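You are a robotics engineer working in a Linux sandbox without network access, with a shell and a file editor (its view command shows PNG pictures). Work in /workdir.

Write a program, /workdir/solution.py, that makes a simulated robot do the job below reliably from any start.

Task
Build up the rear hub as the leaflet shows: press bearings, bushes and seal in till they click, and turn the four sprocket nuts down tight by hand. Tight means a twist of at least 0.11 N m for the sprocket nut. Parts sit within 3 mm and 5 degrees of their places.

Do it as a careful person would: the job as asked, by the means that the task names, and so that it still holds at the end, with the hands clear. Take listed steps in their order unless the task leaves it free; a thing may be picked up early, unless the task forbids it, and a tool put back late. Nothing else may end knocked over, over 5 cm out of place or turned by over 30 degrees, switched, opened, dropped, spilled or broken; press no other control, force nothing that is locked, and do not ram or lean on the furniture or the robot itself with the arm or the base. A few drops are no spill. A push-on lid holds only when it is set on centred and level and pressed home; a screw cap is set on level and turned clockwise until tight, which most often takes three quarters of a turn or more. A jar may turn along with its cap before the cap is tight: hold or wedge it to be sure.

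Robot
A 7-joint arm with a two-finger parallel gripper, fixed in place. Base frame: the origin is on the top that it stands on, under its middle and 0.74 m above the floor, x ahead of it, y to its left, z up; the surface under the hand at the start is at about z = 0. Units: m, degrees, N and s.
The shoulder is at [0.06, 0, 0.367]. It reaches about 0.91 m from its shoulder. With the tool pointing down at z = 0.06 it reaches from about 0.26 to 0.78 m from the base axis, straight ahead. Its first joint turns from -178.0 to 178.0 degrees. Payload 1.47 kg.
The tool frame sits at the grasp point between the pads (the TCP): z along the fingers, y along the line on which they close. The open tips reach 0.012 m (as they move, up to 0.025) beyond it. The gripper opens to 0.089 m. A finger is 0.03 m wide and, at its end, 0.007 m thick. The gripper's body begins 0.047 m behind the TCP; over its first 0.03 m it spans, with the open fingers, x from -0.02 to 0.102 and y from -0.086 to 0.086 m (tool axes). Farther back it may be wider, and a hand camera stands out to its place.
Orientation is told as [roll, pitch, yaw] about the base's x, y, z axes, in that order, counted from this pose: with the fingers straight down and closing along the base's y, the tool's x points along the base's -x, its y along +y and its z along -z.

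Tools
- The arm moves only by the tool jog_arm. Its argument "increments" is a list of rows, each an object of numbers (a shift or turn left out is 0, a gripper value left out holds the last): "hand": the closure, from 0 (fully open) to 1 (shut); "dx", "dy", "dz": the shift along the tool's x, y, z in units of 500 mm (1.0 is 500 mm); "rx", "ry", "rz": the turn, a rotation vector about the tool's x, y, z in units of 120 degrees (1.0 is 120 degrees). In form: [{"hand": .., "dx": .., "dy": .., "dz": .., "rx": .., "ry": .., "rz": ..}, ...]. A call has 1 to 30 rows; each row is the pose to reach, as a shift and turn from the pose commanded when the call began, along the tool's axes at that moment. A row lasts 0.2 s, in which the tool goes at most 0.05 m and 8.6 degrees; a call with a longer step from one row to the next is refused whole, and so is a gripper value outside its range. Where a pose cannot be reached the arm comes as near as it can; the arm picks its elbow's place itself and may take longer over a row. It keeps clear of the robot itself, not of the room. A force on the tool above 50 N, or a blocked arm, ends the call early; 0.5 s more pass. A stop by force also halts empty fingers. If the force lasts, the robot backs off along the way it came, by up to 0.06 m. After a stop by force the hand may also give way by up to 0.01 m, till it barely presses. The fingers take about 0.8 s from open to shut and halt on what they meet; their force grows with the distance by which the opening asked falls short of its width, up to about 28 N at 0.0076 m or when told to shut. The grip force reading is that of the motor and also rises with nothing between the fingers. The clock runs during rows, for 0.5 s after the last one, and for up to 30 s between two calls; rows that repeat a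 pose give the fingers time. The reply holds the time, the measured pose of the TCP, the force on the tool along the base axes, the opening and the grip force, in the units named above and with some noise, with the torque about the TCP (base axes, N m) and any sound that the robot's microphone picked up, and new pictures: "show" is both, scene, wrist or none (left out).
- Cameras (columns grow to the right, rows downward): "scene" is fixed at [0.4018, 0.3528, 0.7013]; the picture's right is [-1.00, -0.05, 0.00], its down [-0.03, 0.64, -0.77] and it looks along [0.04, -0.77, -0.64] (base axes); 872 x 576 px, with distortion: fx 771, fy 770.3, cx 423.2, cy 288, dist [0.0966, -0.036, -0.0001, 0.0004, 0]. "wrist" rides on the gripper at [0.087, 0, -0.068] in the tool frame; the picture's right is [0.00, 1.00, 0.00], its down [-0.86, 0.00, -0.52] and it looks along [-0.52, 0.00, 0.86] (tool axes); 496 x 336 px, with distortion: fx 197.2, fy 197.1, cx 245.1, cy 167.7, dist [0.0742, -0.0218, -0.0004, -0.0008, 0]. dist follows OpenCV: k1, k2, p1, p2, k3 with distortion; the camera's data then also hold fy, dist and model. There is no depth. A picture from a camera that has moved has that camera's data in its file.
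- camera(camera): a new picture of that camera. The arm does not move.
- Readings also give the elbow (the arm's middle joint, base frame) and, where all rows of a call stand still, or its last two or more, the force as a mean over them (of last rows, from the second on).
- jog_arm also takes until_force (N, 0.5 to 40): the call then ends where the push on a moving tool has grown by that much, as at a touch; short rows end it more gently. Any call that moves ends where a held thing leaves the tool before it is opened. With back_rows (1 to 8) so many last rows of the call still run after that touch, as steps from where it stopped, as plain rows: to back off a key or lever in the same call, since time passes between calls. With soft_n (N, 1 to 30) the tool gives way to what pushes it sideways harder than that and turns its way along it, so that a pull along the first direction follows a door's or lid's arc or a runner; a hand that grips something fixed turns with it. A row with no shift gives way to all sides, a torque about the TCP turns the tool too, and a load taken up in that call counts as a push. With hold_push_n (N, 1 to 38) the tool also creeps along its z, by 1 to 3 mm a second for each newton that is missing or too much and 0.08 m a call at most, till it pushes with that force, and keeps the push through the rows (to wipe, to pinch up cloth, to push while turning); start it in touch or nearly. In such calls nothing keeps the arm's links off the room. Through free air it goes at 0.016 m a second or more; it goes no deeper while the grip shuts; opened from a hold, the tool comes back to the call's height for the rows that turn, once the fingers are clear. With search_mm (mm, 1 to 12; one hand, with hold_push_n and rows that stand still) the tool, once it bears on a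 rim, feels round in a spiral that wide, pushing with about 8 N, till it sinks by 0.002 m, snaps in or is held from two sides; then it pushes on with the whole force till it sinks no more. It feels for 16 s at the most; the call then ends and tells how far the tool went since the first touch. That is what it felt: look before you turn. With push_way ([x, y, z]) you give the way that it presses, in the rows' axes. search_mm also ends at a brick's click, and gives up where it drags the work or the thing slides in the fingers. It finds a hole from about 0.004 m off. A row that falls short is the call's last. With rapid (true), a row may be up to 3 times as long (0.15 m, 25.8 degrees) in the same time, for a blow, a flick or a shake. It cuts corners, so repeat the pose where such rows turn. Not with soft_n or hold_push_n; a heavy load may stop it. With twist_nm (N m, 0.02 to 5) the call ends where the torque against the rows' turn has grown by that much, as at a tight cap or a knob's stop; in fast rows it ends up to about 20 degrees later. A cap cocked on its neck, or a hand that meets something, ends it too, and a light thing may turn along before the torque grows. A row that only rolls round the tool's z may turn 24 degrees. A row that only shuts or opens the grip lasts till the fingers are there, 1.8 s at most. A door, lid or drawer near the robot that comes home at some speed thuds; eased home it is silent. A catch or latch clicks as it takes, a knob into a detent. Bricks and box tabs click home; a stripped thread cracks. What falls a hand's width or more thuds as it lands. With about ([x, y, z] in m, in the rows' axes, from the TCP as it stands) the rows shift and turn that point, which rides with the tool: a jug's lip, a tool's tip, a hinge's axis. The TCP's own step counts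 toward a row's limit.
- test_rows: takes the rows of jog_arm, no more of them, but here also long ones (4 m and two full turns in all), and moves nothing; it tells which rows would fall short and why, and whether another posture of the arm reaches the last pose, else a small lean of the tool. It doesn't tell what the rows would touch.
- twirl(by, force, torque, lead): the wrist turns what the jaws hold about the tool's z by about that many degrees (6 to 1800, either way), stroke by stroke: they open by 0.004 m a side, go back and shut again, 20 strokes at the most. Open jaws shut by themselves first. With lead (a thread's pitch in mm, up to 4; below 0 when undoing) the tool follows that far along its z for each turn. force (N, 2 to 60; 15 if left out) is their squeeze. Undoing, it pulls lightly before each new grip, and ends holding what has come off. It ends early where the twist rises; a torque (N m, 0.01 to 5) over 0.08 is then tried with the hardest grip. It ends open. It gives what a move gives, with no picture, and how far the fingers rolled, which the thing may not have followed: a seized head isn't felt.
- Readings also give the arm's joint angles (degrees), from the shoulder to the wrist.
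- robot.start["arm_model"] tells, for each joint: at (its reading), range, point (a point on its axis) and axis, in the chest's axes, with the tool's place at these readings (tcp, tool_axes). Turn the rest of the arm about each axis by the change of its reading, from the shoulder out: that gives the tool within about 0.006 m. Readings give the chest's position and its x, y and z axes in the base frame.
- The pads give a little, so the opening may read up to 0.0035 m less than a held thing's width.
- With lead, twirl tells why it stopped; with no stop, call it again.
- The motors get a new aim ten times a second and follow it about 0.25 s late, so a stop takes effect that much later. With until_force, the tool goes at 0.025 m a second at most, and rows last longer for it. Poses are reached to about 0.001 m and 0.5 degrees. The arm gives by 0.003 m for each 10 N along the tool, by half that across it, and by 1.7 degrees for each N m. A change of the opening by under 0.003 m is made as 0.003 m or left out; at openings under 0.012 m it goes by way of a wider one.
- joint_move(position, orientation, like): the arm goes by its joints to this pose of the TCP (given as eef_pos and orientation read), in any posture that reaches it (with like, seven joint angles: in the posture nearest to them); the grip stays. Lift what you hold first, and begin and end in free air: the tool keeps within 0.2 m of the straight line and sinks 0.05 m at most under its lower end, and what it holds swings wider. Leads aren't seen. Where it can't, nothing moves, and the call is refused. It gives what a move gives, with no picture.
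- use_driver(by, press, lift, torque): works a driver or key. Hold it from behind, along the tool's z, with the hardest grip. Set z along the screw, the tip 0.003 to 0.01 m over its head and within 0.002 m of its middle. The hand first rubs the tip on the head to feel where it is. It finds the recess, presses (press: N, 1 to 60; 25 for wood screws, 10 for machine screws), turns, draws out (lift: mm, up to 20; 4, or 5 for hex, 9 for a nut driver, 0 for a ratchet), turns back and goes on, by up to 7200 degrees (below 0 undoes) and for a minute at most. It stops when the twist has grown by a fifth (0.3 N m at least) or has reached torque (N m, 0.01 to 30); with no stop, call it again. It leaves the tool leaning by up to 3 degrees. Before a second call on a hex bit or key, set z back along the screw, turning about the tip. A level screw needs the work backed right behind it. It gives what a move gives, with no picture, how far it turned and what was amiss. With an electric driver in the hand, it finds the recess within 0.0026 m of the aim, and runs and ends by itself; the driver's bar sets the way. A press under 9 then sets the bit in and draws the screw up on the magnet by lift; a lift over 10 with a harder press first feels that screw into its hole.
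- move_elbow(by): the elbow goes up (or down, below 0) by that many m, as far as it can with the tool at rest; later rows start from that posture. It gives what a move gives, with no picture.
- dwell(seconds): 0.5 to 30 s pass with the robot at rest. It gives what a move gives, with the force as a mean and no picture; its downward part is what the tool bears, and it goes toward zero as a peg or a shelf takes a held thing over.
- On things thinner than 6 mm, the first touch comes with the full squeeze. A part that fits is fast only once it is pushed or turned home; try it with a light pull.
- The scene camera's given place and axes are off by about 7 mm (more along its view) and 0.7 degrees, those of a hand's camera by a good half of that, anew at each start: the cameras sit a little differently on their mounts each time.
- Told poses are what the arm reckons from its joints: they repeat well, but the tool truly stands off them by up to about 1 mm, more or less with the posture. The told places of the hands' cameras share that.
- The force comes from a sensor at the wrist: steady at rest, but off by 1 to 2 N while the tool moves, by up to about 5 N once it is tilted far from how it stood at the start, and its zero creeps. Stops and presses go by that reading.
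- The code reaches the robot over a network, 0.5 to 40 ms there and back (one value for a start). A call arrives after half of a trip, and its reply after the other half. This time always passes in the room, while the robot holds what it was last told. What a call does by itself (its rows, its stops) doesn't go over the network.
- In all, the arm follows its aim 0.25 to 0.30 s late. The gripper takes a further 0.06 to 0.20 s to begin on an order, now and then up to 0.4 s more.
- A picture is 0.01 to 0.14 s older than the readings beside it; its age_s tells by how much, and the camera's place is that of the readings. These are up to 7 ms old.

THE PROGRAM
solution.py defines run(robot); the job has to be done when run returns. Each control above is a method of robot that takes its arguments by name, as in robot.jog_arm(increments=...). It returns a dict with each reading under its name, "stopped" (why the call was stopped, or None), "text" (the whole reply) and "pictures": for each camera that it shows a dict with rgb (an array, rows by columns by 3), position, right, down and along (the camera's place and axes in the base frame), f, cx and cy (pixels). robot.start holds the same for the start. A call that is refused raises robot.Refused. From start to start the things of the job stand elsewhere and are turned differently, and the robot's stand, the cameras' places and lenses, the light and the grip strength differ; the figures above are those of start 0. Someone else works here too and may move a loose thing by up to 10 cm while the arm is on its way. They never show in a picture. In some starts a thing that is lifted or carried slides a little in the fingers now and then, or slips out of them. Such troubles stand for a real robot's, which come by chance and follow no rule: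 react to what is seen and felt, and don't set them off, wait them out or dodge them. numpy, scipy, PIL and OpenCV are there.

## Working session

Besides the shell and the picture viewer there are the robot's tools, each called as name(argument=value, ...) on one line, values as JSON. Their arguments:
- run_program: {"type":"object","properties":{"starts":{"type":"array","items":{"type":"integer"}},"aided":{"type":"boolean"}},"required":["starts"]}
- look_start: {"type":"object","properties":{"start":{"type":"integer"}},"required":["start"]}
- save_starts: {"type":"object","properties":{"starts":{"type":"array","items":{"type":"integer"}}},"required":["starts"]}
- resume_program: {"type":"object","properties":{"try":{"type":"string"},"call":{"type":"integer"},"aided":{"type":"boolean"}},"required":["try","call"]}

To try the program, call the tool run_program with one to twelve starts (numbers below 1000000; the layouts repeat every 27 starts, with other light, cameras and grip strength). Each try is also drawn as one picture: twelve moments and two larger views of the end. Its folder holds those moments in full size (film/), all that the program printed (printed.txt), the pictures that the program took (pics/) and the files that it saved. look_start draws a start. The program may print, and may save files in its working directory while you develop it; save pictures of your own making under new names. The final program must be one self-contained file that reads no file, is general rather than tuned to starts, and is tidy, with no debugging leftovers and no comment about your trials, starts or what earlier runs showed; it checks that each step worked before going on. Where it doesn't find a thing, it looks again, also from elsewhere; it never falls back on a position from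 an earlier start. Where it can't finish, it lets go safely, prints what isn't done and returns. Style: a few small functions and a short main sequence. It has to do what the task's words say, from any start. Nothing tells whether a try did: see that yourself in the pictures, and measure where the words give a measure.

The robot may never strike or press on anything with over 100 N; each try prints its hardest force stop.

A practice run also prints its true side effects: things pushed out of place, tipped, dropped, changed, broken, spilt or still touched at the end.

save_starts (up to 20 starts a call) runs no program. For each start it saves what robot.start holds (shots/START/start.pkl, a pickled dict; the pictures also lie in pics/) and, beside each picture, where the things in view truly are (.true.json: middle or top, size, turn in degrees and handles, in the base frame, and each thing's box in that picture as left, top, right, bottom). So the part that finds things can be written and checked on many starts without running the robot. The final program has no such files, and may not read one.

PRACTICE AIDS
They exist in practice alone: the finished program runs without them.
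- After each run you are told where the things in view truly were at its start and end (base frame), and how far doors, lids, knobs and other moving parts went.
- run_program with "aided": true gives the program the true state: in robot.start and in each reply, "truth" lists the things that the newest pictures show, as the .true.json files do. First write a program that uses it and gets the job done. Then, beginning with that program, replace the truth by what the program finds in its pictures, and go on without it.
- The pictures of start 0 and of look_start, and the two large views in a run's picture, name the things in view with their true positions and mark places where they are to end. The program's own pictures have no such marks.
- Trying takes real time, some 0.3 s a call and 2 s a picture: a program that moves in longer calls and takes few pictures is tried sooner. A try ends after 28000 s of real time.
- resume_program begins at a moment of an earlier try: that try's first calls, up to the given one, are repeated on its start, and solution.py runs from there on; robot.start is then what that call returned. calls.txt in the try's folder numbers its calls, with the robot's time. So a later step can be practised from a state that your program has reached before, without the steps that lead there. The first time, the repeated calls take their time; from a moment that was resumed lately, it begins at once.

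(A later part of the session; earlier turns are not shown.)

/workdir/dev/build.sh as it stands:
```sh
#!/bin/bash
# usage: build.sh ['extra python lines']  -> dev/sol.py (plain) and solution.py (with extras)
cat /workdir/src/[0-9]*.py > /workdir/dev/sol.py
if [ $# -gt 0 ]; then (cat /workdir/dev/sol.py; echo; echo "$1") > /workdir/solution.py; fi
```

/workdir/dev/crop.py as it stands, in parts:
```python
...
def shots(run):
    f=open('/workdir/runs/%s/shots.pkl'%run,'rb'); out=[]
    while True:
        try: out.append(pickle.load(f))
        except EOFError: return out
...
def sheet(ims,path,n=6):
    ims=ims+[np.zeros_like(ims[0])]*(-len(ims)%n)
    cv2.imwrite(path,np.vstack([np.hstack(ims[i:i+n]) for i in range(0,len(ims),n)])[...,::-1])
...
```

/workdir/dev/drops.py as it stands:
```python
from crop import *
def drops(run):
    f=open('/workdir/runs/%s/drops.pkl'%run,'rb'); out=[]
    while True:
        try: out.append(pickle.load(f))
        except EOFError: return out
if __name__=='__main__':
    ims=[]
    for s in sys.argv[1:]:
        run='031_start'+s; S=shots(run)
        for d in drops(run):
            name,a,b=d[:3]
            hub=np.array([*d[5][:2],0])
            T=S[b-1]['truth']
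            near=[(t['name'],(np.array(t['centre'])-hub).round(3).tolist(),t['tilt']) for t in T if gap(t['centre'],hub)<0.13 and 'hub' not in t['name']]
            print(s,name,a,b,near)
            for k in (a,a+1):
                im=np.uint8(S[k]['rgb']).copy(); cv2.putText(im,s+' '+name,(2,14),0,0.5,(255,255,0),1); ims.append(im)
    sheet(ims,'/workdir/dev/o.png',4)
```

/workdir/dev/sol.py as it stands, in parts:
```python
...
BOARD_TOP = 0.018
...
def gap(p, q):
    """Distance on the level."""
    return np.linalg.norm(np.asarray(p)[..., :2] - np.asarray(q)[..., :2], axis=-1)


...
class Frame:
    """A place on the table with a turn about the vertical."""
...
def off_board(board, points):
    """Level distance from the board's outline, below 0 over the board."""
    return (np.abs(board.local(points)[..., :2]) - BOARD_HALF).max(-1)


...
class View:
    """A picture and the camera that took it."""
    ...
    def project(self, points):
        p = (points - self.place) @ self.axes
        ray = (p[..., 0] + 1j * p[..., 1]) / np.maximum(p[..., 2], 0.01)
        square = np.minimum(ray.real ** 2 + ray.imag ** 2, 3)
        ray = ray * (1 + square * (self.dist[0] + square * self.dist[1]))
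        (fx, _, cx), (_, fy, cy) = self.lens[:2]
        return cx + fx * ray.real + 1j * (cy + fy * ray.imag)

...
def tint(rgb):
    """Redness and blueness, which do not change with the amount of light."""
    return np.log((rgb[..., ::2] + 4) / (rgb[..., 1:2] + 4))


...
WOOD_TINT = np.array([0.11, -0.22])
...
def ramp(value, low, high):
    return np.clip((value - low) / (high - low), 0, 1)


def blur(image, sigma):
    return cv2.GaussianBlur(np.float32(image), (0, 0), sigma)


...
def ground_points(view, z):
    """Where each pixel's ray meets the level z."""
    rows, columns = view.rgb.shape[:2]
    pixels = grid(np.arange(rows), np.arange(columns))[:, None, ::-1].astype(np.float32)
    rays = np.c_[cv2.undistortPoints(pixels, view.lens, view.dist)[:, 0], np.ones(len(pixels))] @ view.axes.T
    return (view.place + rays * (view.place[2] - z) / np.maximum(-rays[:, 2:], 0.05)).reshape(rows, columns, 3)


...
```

View /workdir/dev/o.png

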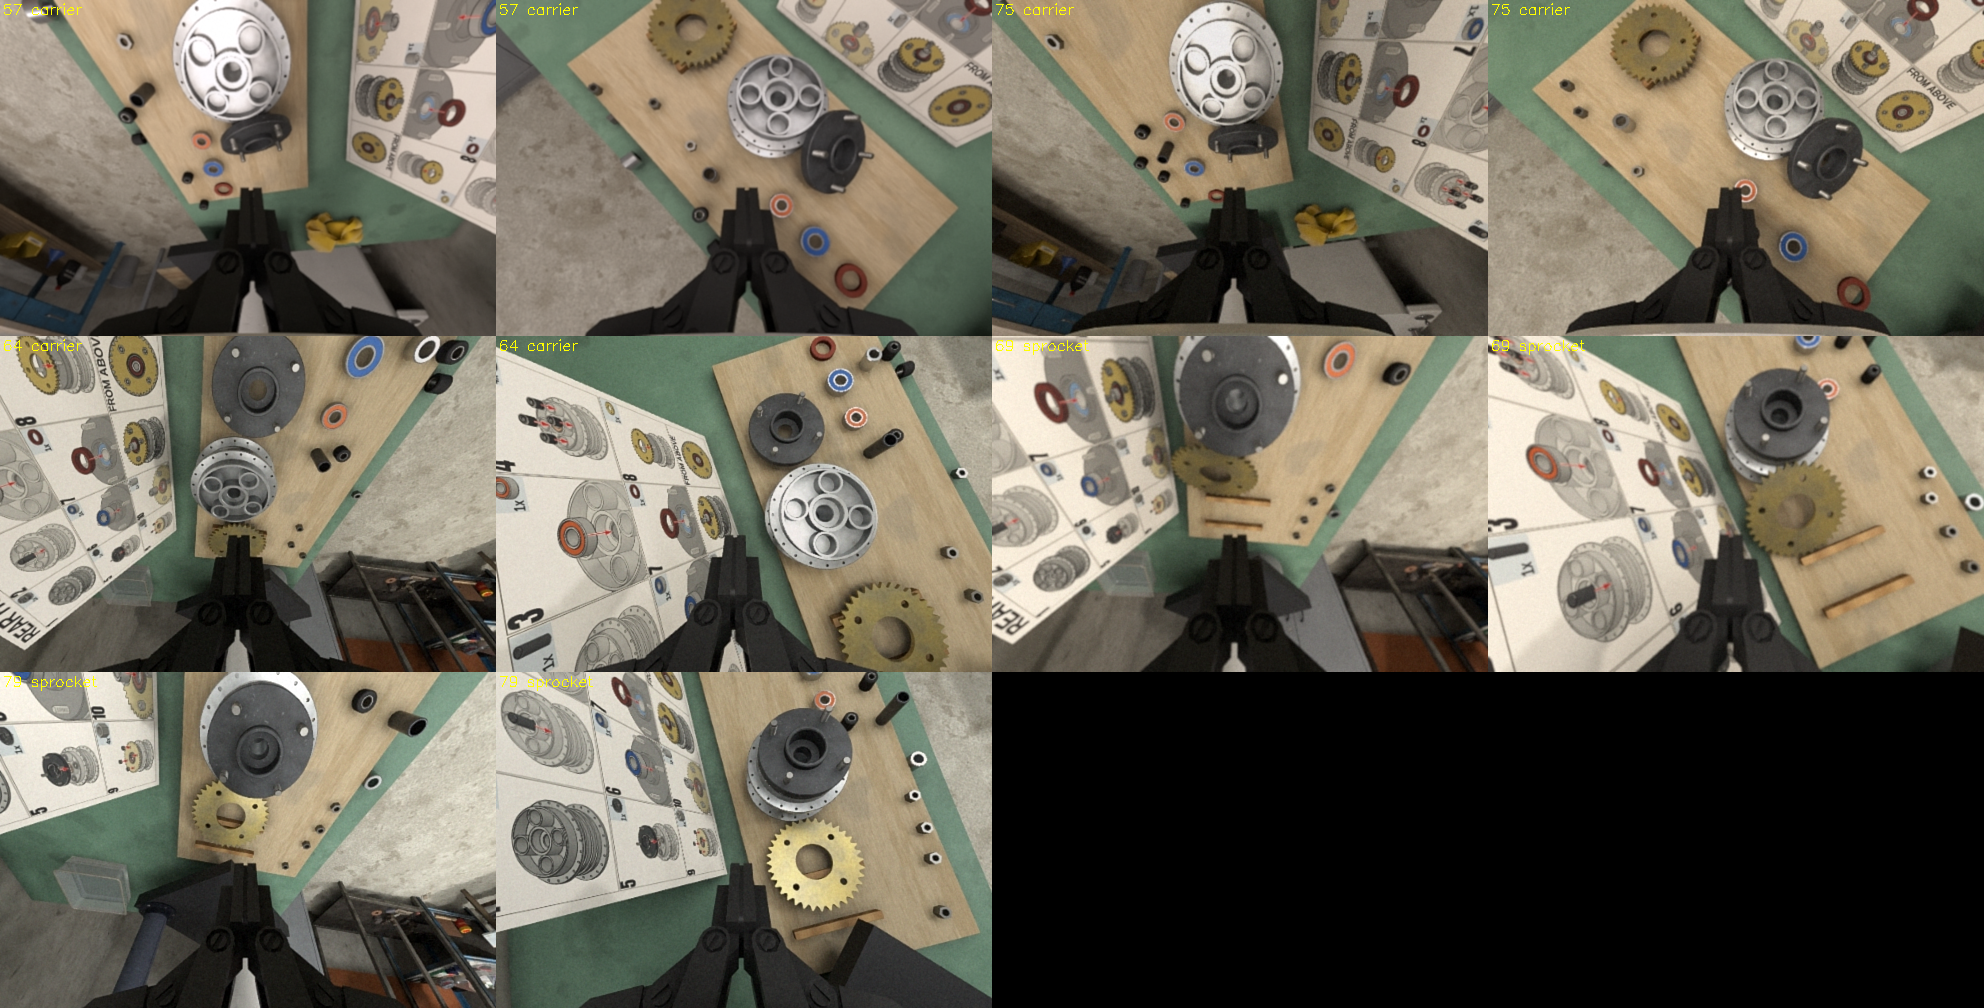

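```bash
cd /workdir/dev; python drops.py 59 61 68 70 80 76 | cut -c1-330; python - <<'EOF'
import cv2
im=cv2.imread('/workdir/dev/o.png'); print(im.shape)
cv2.imwrite('/workdir/dev/o.png',cv2.resize(im,None,fx=0.6,fy=0.6,interpolation=cv2.INTER_AREA))
EOF
cd ..; grep -h "lost load" runs/0{28,30}_start*/log.txt | cut -c1-100; grep -c "lost load" runs/0{28,30}_start*/log.txt
```

```text
59 spacer tube 12 16 []
59 orange bearing 17 21 [('orange wheel bearing', [0.043, -0.032, 0.099], 0)]
59 drive bush 22 26 [('orange wheel bearing', [0.043, -0.032, 0.099], 0), ('rubber drive bush', [-0.0, 0.001, 0.089], 89)]
59 drive bush 27 31 [('orange wheel bearing', [0.043, -0.032, 0.099], 0), ('rubber drive bush', [-0.0, 0.001, 0.089], 88), ('rubber drive bush', [0.015, -0.019, 0.105], 89)]
59 drive bush 32 36 [('orange wheel bearing', [0.043, -0.032, 0.099], 0), ('rubber drive bush', [-0.0, 0.001, 0.089], 88), ('rubber drive bush', [0.015, -0.019, 0.105], 89), ('rubber drive bush', [0.002, 0.043, 0.087], 90)]
61 spacer tube 12 16 [('dark spacer tube', [0.037, 0.037, 0.099], 59)]
61 orange bearing 17 21 [('dark spacer tube', [0.037, 0.037, 0.098], 59), ('orange wheel bearing', [-0.006, 0.042, 0.099], 0)]
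61 drive bush 22 26 [('dark spacer tube', [0.037, 0.037, 0.098], 59), ('orange wheel bearing', [-0.006, 0.042, 0.099], 0), ('rubber drive bush', [-0.038, -0.001, 0.103], 0)]
61 drive bush 27 31 [('dark spacer tube', [0.037, 0.037, 0.098], 59), ('orange wheel bearing', [-0.006, 0.042, 0.099], 0), ('rubber drive bush', [-0.038, -0.001, 0.103], 0), ('rubber drive bush', [-0.0, -0.021, 0.103], 0)]
61 drive bush 32 36 [('dark spacer tube', [0.037, 0.037, 0.098], 59), ('orange wheel bearing', [-0.006, 0.042, 0.099], 0), ('rubber drive bush', [-0.038, -0.001, 0.103], 0), ('rubber drive bush', [-0.0, -0.021, 0.103], 0), ('rubber drive bush', [-0.006, 0.027, 0.115], 0)]
68 blue bearing 15 19 [('sprocket carrier', [-0.001, 0.0, 0.102], 0), ('blue carrier bearing', [0.02, -0.039, 0.12], 16)]
68 dust seal 21 25 [('sprocket carrier', [-0.001, 0.0, 0.102], 0), ('blue carrier bearing', [0.02, -0.039, 0.12], 16), ('brown dust seal', [-0.02, 0.026, 0.118], 20)]
(1008, 1984, 3)
 155.6 lost load 0.0 23.1 [0.3832 0.3993 0.1544] ngles: [50.3, 22.5, 0.6, 118.3, 0.1, 38.9, -0.1]
 433.6 lost load 0.0394 0.2 [0.4647 0.386  0.0937]  [-0.01, -0.02, 0.0]
 270.5 lost load 0.024 1.2 [0.4654 0.4016 0.16  ] 
 378.0 lost load 0.0125 2.3 [0.5012 0.4749 0.0901] 9.2, -0.7, 48.6, 0.3]
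 404.9 lost load 0.0227 1.7 [0.501  0.4777 0.0947] .6, -1.0, 49.2, 0.5]
 505.5 lost load 0.0123 2.7 [ 0.7261 -0.1012  0.1048] , 54.7, 81.6]
1476.3 lost load 0.0 21.8 [0.4471 0.0416 0.1066] 6, 21.8, 0.3]
  59.9 lost load 0.0 22.8 [0.5074 0.063  0.2004] .0
 466.4 lost load 0.0188 2.1 [ 0.7436 -0.0034  0.0878] 9, 0.2, 55.4, 0.2]
 608.9 lost load 0.0044 2.3 [0.5272 0.062  0.2072] nger_force: 2.3
 125.8 lost load 0.0 23.5 [ 0.2778 -0.2863  0.2006] er_force: 23.5
 510.5 lost load 0.0338 1.4 [ 0.5348 -0.4563  0.094 ]  1.2, 51.0, -0.9]
 719.3 lost load 0.0 20.7 [ 0.4646 -0.1918  0.1795]  -0.6, 38.2, 6.6]
 807.4 lost load 0.0 20.1 [ 0.4344 -0.2252  0.1997] idth: 0.0
 532.2 lost load 0.0 22.9 [ 0.3605 -0.342   0.2004] t angles: [-45.7, 8.1, -3.1, 129.8, 0.7, 42.4, -
 174.4 lost load 0.0239 1.6 [ 0.3991 -0.5521  0.1026] .07, -0.01, -0.01]
 455.8 lost load 0.04 0.1 [ 0.6036 -0.5001  0.0902] 1.7, 47.3, -0.7]
 514.0 lost load 0.04 0.1 [ 0.4564 -0.4195  0.2002] 
 603.5 lost load 0.0184 1.6 [ 0.477  -0.2974  0.2028] : 0.0184
 257.7 lost load 0.0236 0.0 [ 0.5377 -0.6708  0.0962]  [-0.05, -0.01, 0.01]
  89.7 lost load 0.0 17.1 [ 0.6252 -0.0448  0.0878] 0.4, 36.4, -0.2]
 275.4 lost load 0.0 22.4 [ 0.4899 -0.0594  0.2444] _force: 22.4
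 399.0 lost load 0.0004 2.6 [0.6312 0.0122 0.1601] 04
runs/028_start0/log.txt:0
runs/028_start11/log.txt:2
runs/028_start12/log.txt:0
runs/028_start13/log.txt:0
runs/028_start24/log.txt:0
runs/028_start25/log.txt:3
runs/028_start26/log.txt:0
runs/028_start3/log.txt:2
runs/028_start4/log.txt:0
runs/028_start5/log.txt:3
runs/030_start28/log.txt:0
runs/030_start33/log.txt:4
runs/030_start34/log.txt:1
runs/030_start37/log.txt:1
runs/030_start41/log.txt:0
runs/030_start42/log.txt:0
runs/030_start43/log.txt:3
runs/030_start44/log.txt:0
runs/030_start45/log.txt:1
runs/030_start46/log.txt:0
runs/030_start47/log.txt:3
runs/030_start48/log.txt:0Traceback (most recent call last):
  File "/workdir/dev/drops.py", line 11, in <module>
    for d in drops(run):
             ~~~~~^^^^^
  File "/workdir/dev/drops.py", line 3, in drops
    f=open('/workdir/runs/%s/drops.pkl'%run,'rb'); out=[]
FileNotFoundError: [Errno 2] No such file or directory: '/workdir/runs/031_start70/drops.pkl'
```

View /workdir/dev/o.png

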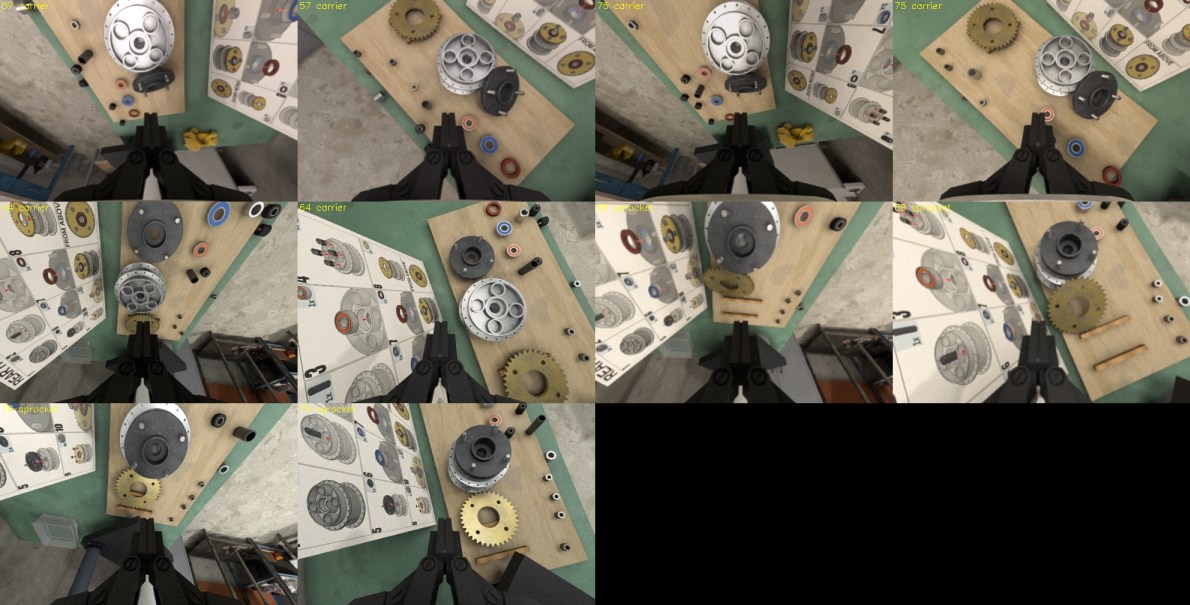

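```bash
cd /workdir/dev; cat > t_view.py <<'EOF'
from drops import *
ims=[]
for s in sys.argv[1:]:
    run='031_start'+s; S=shots(run)
    for d in drops(run)[-1:]:
        name,a,b=d[:3]; hub=np.array([*d[5][:2],0.1])
        print(s,[(t['name'][:12],(np.array(t['centre'])-hub*[1,1,0]).round(3).tolist(),t['tilt']) for t in S[b-1]['truth'] if gap(t['centre'],hub)<0.13 and 'hub' not in t['name']])
        for k in range(a,b):
            v=View(S[k]); c=v.project(hub); x,y=int(c.real),int(c.imag); im=cv2.getRectSubPix(np.uint8(S[k]['rgb']),(180,180),(x,y))
            im=cv2.resize(im,None,fx=2,fy=2,interpolation=cv2.INTER_CUBIC); cv2.putText(im,s,(2,14),0,0.5,(255,255,0),1); ims.append(im)
sheet(ims,'/workdir/dev/o.png',4)
EOF
python t_view.py 59 61 68 80 76
```

```text
59 [('orange wheel', [0.043, -0.032, 0.099], 0), ('rubber drive', [-0.0, 0.001, 0.089], 88), ('rubber drive', [0.015, -0.019, 0.105], 89), ('rubber drive', [0.002, 0.043, 0.087], 90)]
61 [('dark spacer ', [0.037, 0.037, 0.098], 59), ('orange wheel', [-0.006, 0.042, 0.099], 0), ('rubber drive', [-0.038, -0.001, 0.103], 0), ('rubber drive', [-0.0, -0.021, 0.103], 0), ('rubber drive', [-0.006, 0.027, 0.115], 0)]
68 [('sprocket car', [-0.001, 0.0, 0.102], 0), ('blue carrier', [0.02, -0.039, 0.12], 16), ('brown dust s', [-0.02, 0.026, 0.118], 20)]
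80 [('sprocket car', [-0.002, 0.001, 0.102], 0), ('short axle c', [-0.057, -0.103, 0.032], 90), ('gold chain s', [-0.002, 0.0, 0.11], 0), ('orange wheel', [0.038, -0.122, 0.024], 0), ('sprocket nut', [0.008, 0.042, 0.119], 180), ('sprocket nut', [0.044, 0.024, 0.119], 180), ('sprocket nut', [0.025, -0.025, 0.122], 90)]
76 [('sprocket car', [-0.0, 0.001, 0.102], 0), ('short axle c', [0.002, -0.001, 0.106], 58), ('gold chain s', [0.001, 0.0, 0.11], 0), ('sprocket nut', [0.041, -0.024, 0.119], 0), ('sprocket nut', [0.004, -0.04, 0.119], 0), ('sprocket nut', [-0.001, 0.0, 0.036], 180)]
```

View /workdir/dev/o.png

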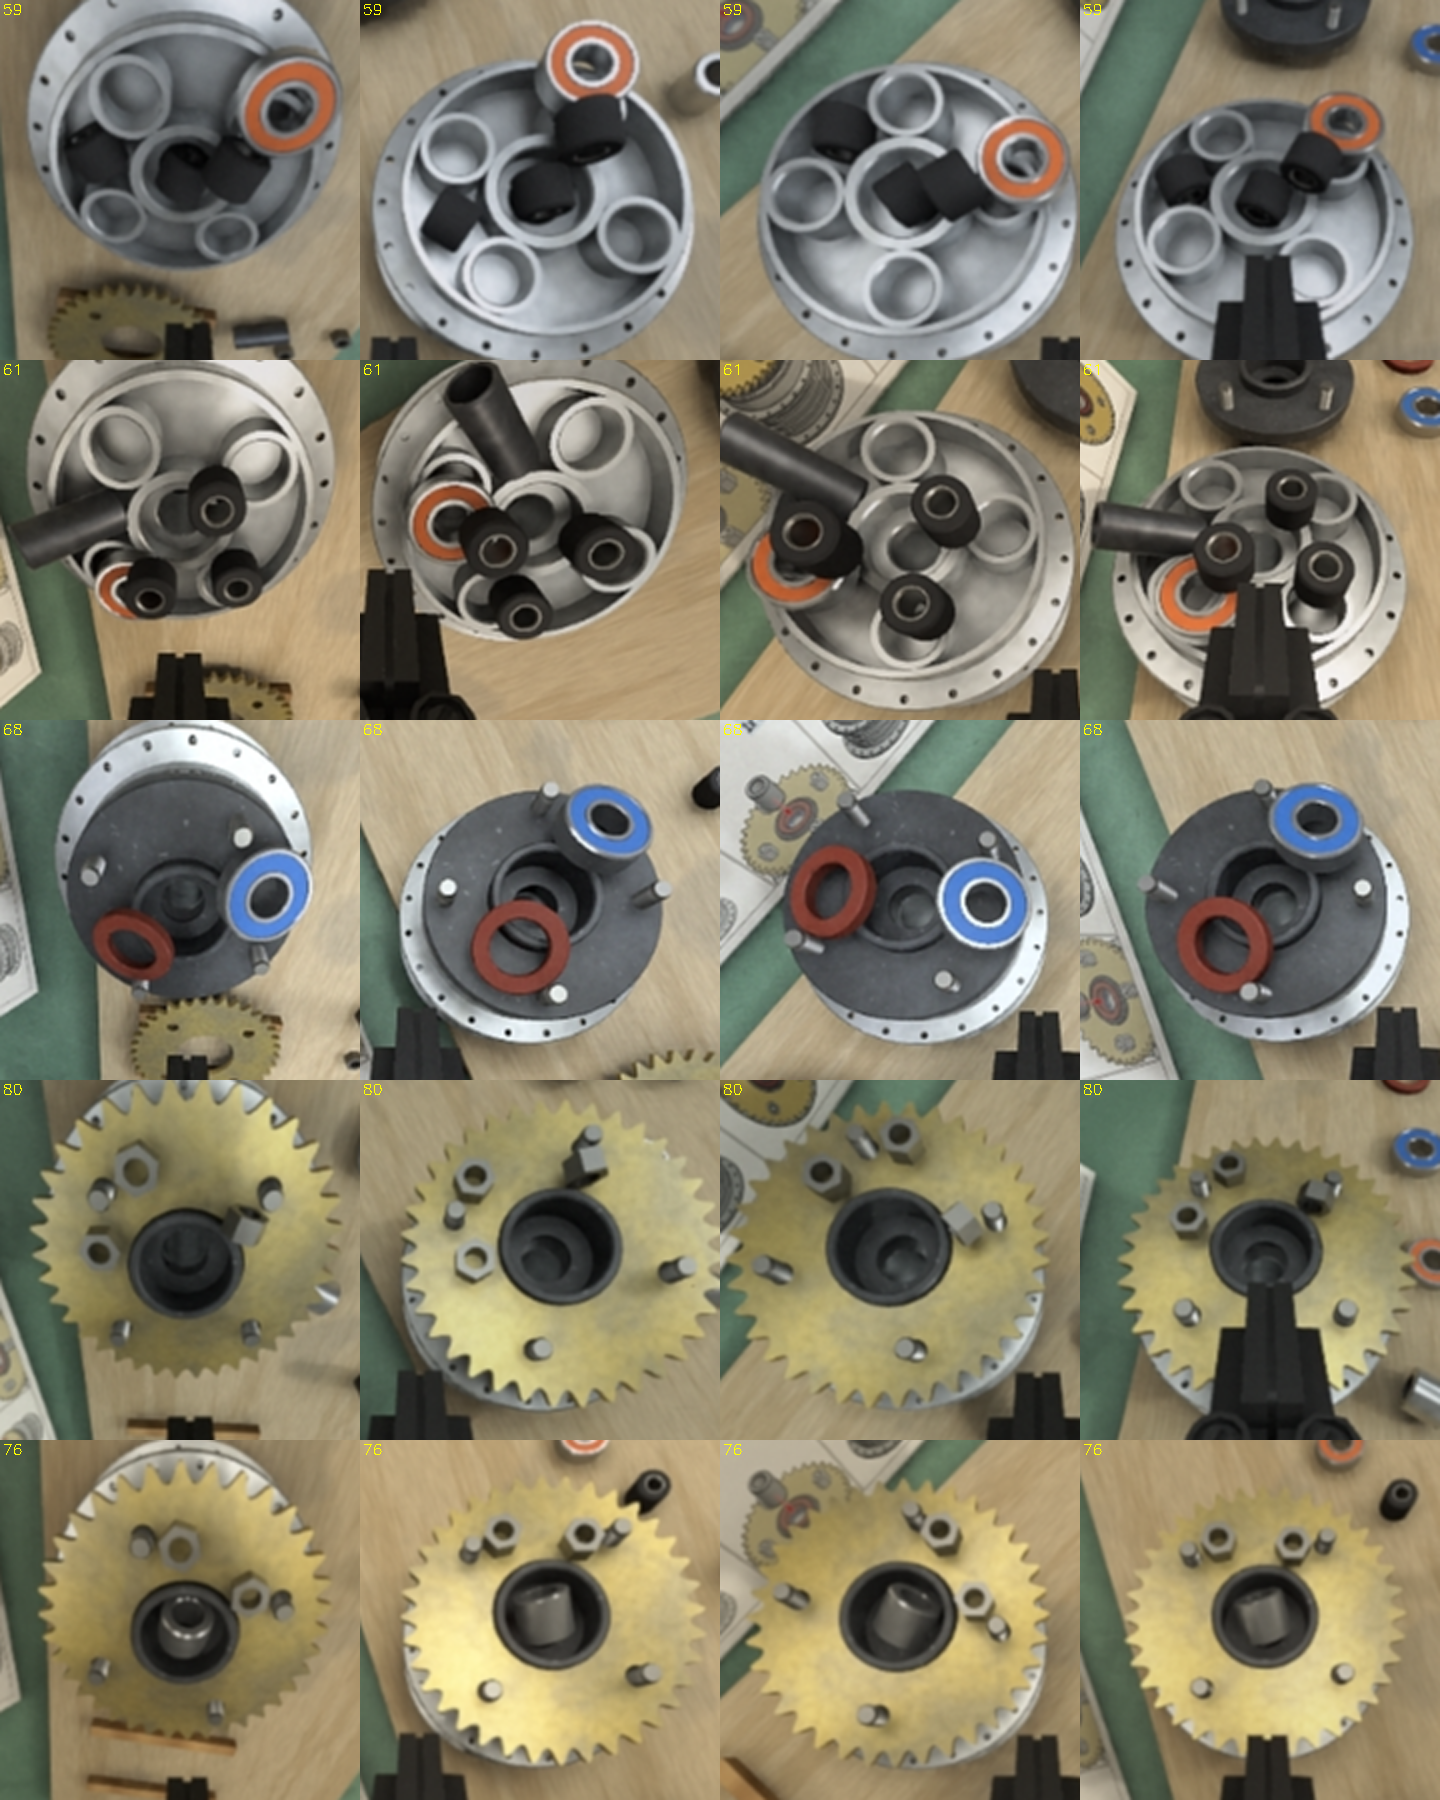

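```bash
cd /workdir; for r in runs/0{28,30}_start*; do grep -q "lost load" $r/log.txt || continue; echo "--- $r $(grep -m1 calibrated $r/log.txt | cut -c1-70)"; grep -E "==|closed|lost load|AGAIN|stood down" $r/log.txt | grep -B2 "lost load" | grep -v '^--' | sed -E 's/ +/ /g' | cut -c1-75; done
```

```text
--- runs/028_start11   27.2 calibrated [  0.3026   0.3856 -40.6725] [ 0.3404  0.3527 49.309
 141.1 == 3 drive bush call 94
 151.6 closed short 0.0007 w 0.0246 28.3 [0.0, 0.1, 0.4]
 155.6 lost load 0.0 23.1 [0.3832 0.3993 0.1544] ngles: [50.3, 22.5, 0.6, 1
 416.4 stood down dust seal [0.4657 0.3834 0.022 ] tilt 0 to 0 score 1.00 s
 431.4 closed short 0.0004 w 0.0421 4.7 [0.5, -0.2, 1.7]
 433.6 lost load 0.0394 0.2 [0.4647 0.386 0.0937] [-0.01, -0.02, 0.0]
--- runs/028_start25   27.1 calibrated [ 0.2921  0.4005 46.6503] [ 0.3281  0.3659 46.5923] 
 255.7 stood down drive bush [0.4651 0.4015 0.028 ] tilt 0 to -0 score 1.00
 268.1 closed short 0.0005 w 0.024 27.6 [0.2, -0.3, -0.3]
 270.5 lost load 0.024 1.2 [0.4654 0.4016 0.16 ] 
 364.5 == 7 blue bearing call 231
 376.6 closed short 0.0004 w 0.046 28.0 [0.0, -0.6, 0.1]
 378.0 lost load 0.0125 2.3 [0.5012 0.4749 0.0901] 9.2, -0.7, 48.6, 0.3]
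 378.0 AGAIN the part slipped out of the fingers
 403.4 closed short 0.0006 w 0.0455 27.6 [-0.1, -0.5, 0.1]
 404.9 lost load 0.0227 1.7 [0.501 0.4777 0.0947] .6, -1.0, 49.2, 0.5]
--- runs/028_start3   25.6 calibrated [ 0.5643 -0.0984 -1.2049] [  0.5652  -0.0482 178.862
 492.2 == 9 sprocket call 296
 503.9 closed short 0.0011 w 0.05 27.4 [2.0, 0.6, 0.9]
 505.5 lost load 0.0123 2.7 [ 0.7261 -0.1012 0.1048] , 54.7, 81.6]
1459.8 stood down axle collar [0.447 0.0442 0.03 ] tilt 0 to -180 score 1.0
1474.6 closed short 0.0003 w 0.0269 28.1 [-0.7, 0.1, 0.2]
1476.3 lost load 0.0 21.8 [0.4471 0.0416 0.1066] 6, 21.8, 0.3]
--- runs/028_start5   25.1 calibrated [ 0.5463  0.102  -1.5684] [  0.5453   0.0519 358.419
 31.9 == 0 spacer tube call 23
 56.2 closed short 0.0002 w 0.022 27.9 [0.1, 0.0, 0.4]
 59.9 lost load 0.0 22.8 [0.5074 0.063 0.2004] .0
 452.9 == 7 blue bearing call 288
 465.1 closed short 0.0004 w 0.046 28.1 [-0.3, -0.3, -0.4]
 466.4 lost load 0.0188 2.1 [ 0.7436 -0.0034 0.0878] 9, 0.2, 55.4, 0.2]
 593.2 == 9 sprocket call 371
 604.0 closed short 0.0005 w 0.05 27.8 [-0.9, -0.2, 2.1]
 608.9 lost load 0.0044 2.3 [0.5272 0.062 0.2072] nger_force: 2.3
--- runs/030_start33   41.8 calibrated [ 0.4642 -0.244  44.974 ] [  0.4284  -0.2795 314.919
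 48.3 == 0 spacer tube call 63
 122.7 closed short 0.0003 w 0.022 27.9 [0.5, 0.0, 0.3]
 125.8 lost load 0.0 23.5 [ 0.2778 -0.2863 0.2006] er_force: 23.5
 497.4 == 7 blue bearing call 339
 508.6 closed short 0.0004 w 0.0461 27.3 [0.2, -0.1, 0.6]
 510.5 lost load 0.0338 1.4 [ 0.5348 -0.4563 0.094 ] 1.2, 51.0, -0.9]
 703.9 closed short 0.0004 w 0.0169 27.7 [0.1, -0.2, 0.5]
 718.4 AGAIN the sprocket nut does not go in
 719.3 lost load 0.0 20.7 [ 0.4646 -0.1918 0.1795] -0.6, 38.2, 6.6]
 791.5 stood down sprocket nut [ 0.4494 -0.428 0.0235] tilt 0 to 0 score 1.
 801.8 closed short 0.0007 w 0.0169 27.8 [0.4, -0.7, 0.1]
 807.4 lost load 0.0 20.1 [ 0.4344 -0.2252 0.1997] idth: 0.0
--- runs/030_start34   26.8 calibrated [ 0.4126 -0.3515 37.1539] [  0.3238  -0.3861 315.190
 517.3 stood down sprocket nut [ 0.2178 -0.3864 0.0235] tilt 0 to 0 score 1
 528.0 closed short 0.0005 w 0.0188 27.7 [-0.7, -0.4, 0.0]
 532.2 lost load 0.0 22.9 [ 0.3605 -0.342 0.2004] t angles: [-45.7, 8.1, -3
--- runs/030_start37   26.7 calibrated [  0.4055  -0.2091 -26.8454] [  0.3541  -0.2818 314.
 161.2 == 3 drive bush call 94
 172.9 closed short 0.0005 w 0.0239 27.6 [-0.2, -0.7, -0.2]
 174.4 lost load 0.0239 1.6 [ 0.3991 -0.5521 0.1026] .07, -0.01, -0.01]
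--- runs/030_start43   41.1 calibrated [ 0.514  -0.2622 42.1103] [  0.4191  -0.2808 316.199
 440.4 == 8 dust seal call 286
 454.5 closed short 0.0008 w 0.0408 8.5 [0.0, 0.0, -0.3]
 455.8 lost load 0.04 0.1 [ 0.6036 -0.5001 0.0902] 1.7, 47.3, -0.7]
 500.9 stood down dust seal [ 0.4538 -0.418 0.022 ] tilt 0 to -0 score 1.00
 511.4 closed short 0.0005 w 0.0415 3.8 [-0.1, -0.3, 1.3]
 514.0 lost load 0.04 0.1 [ 0.4564 -0.4195 0.2002] 
 586.6 == 9 sprocket call 437
 598.0 closed short 0.0006 w 0.0496 28.0 [-1.2, 0.2, 1.7]
 603.5 lost load 0.0184 1.6 [ 0.477 -0.2974 0.2028] : 0.0184
--- runs/030_start45   26.1 calibrated [ 0.4315 -0.3351 47.2228] [  0.3976  -0.3718 317.089
 240.2 == 5 drive bush call 147
 256.1 closed short 0.0007 w 0.0236 27.8 [0.0, 0.5, 0.0]
 257.7 lost load 0.0236 0.0 [ 0.5377 -0.6708 0.0962] [-0.05, -0.01, 0.01]
--- runs/030_start47   26.7 calibrated [0.4829 0.0866 3.777 ] [ 0.5     0.0053 -0.0008] [-1
 76.1 == 1 orange bearing call 46
 88.4 closed short 0.0006 w 0.0396 28.3 [-0.3, 0.3, 0.6]
 89.7 lost load 0.0 17.1 [ 0.6252 -0.0448 0.0878] 0.4, 36.4, -0.2]
 249.6 == 5 drive bush call 152
 265.1 closed short 0.0007 w 0.0244 27.7 [-0.3, 0.2, 1.2]
 275.4 lost load 0.0 22.4 [ 0.4899 -0.0594 0.2444] _force: 22.4
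 382.9 == 7 blue bearing call 232
 394.9 closed short 0.0011 w 0.0464 27.7 [-0.4, 0.4, 0.6]
 399.0 lost load 0.0004 2.6 [0.6312 0.0122 0.1601] 04
```

```bash
cd /workdir/dev; cp -r ../src src_ctx7a; ./build.sh; cat > t_tint.py <<'EOF'
from drops import *
ims=[]
for s,ks in (('69',(0,1)),('79',(0,1)),('76',(1,2)),('80',(1,)),('59',(0,)),('57',(1,))):
    run='031_start'+s; S=shots(run); d=drops(run)[-1]
    name,a,b,mount,board=d[:5]; board=Frame(*board)
    for k in ks:
        v=View(S[a+k],mount); rgb=blur(v.rgb,0.6); t=tint(rgb); top=off_board(board,ground_points(v,BOARD_TOP))<0
        wood=top&(np.linalg.norm(t-WOOD_TINT,axis=2)<0.15)
        w=np.median(t[wood],0); L=np.median(rgb.mean(2)[wood]); t=t-w; print(s,k,w,L)
        f=lambda m,lo,hi: cv2.applyColorMap(np.uint8(255*ramp(m,lo,hi)),cv2.COLORMAP_JET)[...,::-1]
        ims+=[np.uint8(v.rgb),f(t[...,0],-.3,.3),f(t[...,1],-.5,.5),f(rgb.mean(2)/L,0,1.5)]
sheet(ims[:20],'/workdir/dev/o.png',4); sheet(ims[20:],'/workdir/dev/o2.png',4)
EOF
python t_tint.py
```

```text
69 0 [ 0.1294 -0.2396] 163.03627
69 1 [ 0.13   -0.2425] 158.99835
79 0 [ 0.1007 -0.2165] 162.9236
79 1 [ 0.101  -0.2231] 146.50333
76 1 [ 0.1247 -0.2813] 150.56161
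76 2 [ 0.1251 -0.282 ] 138.57506
80 1 [ 0.0742 -0.2241] 140.99426
59 0 [ 0.08   -0.1799] 138.72327
57 1 [ 0.1519 -0.2208] 139.21484
```

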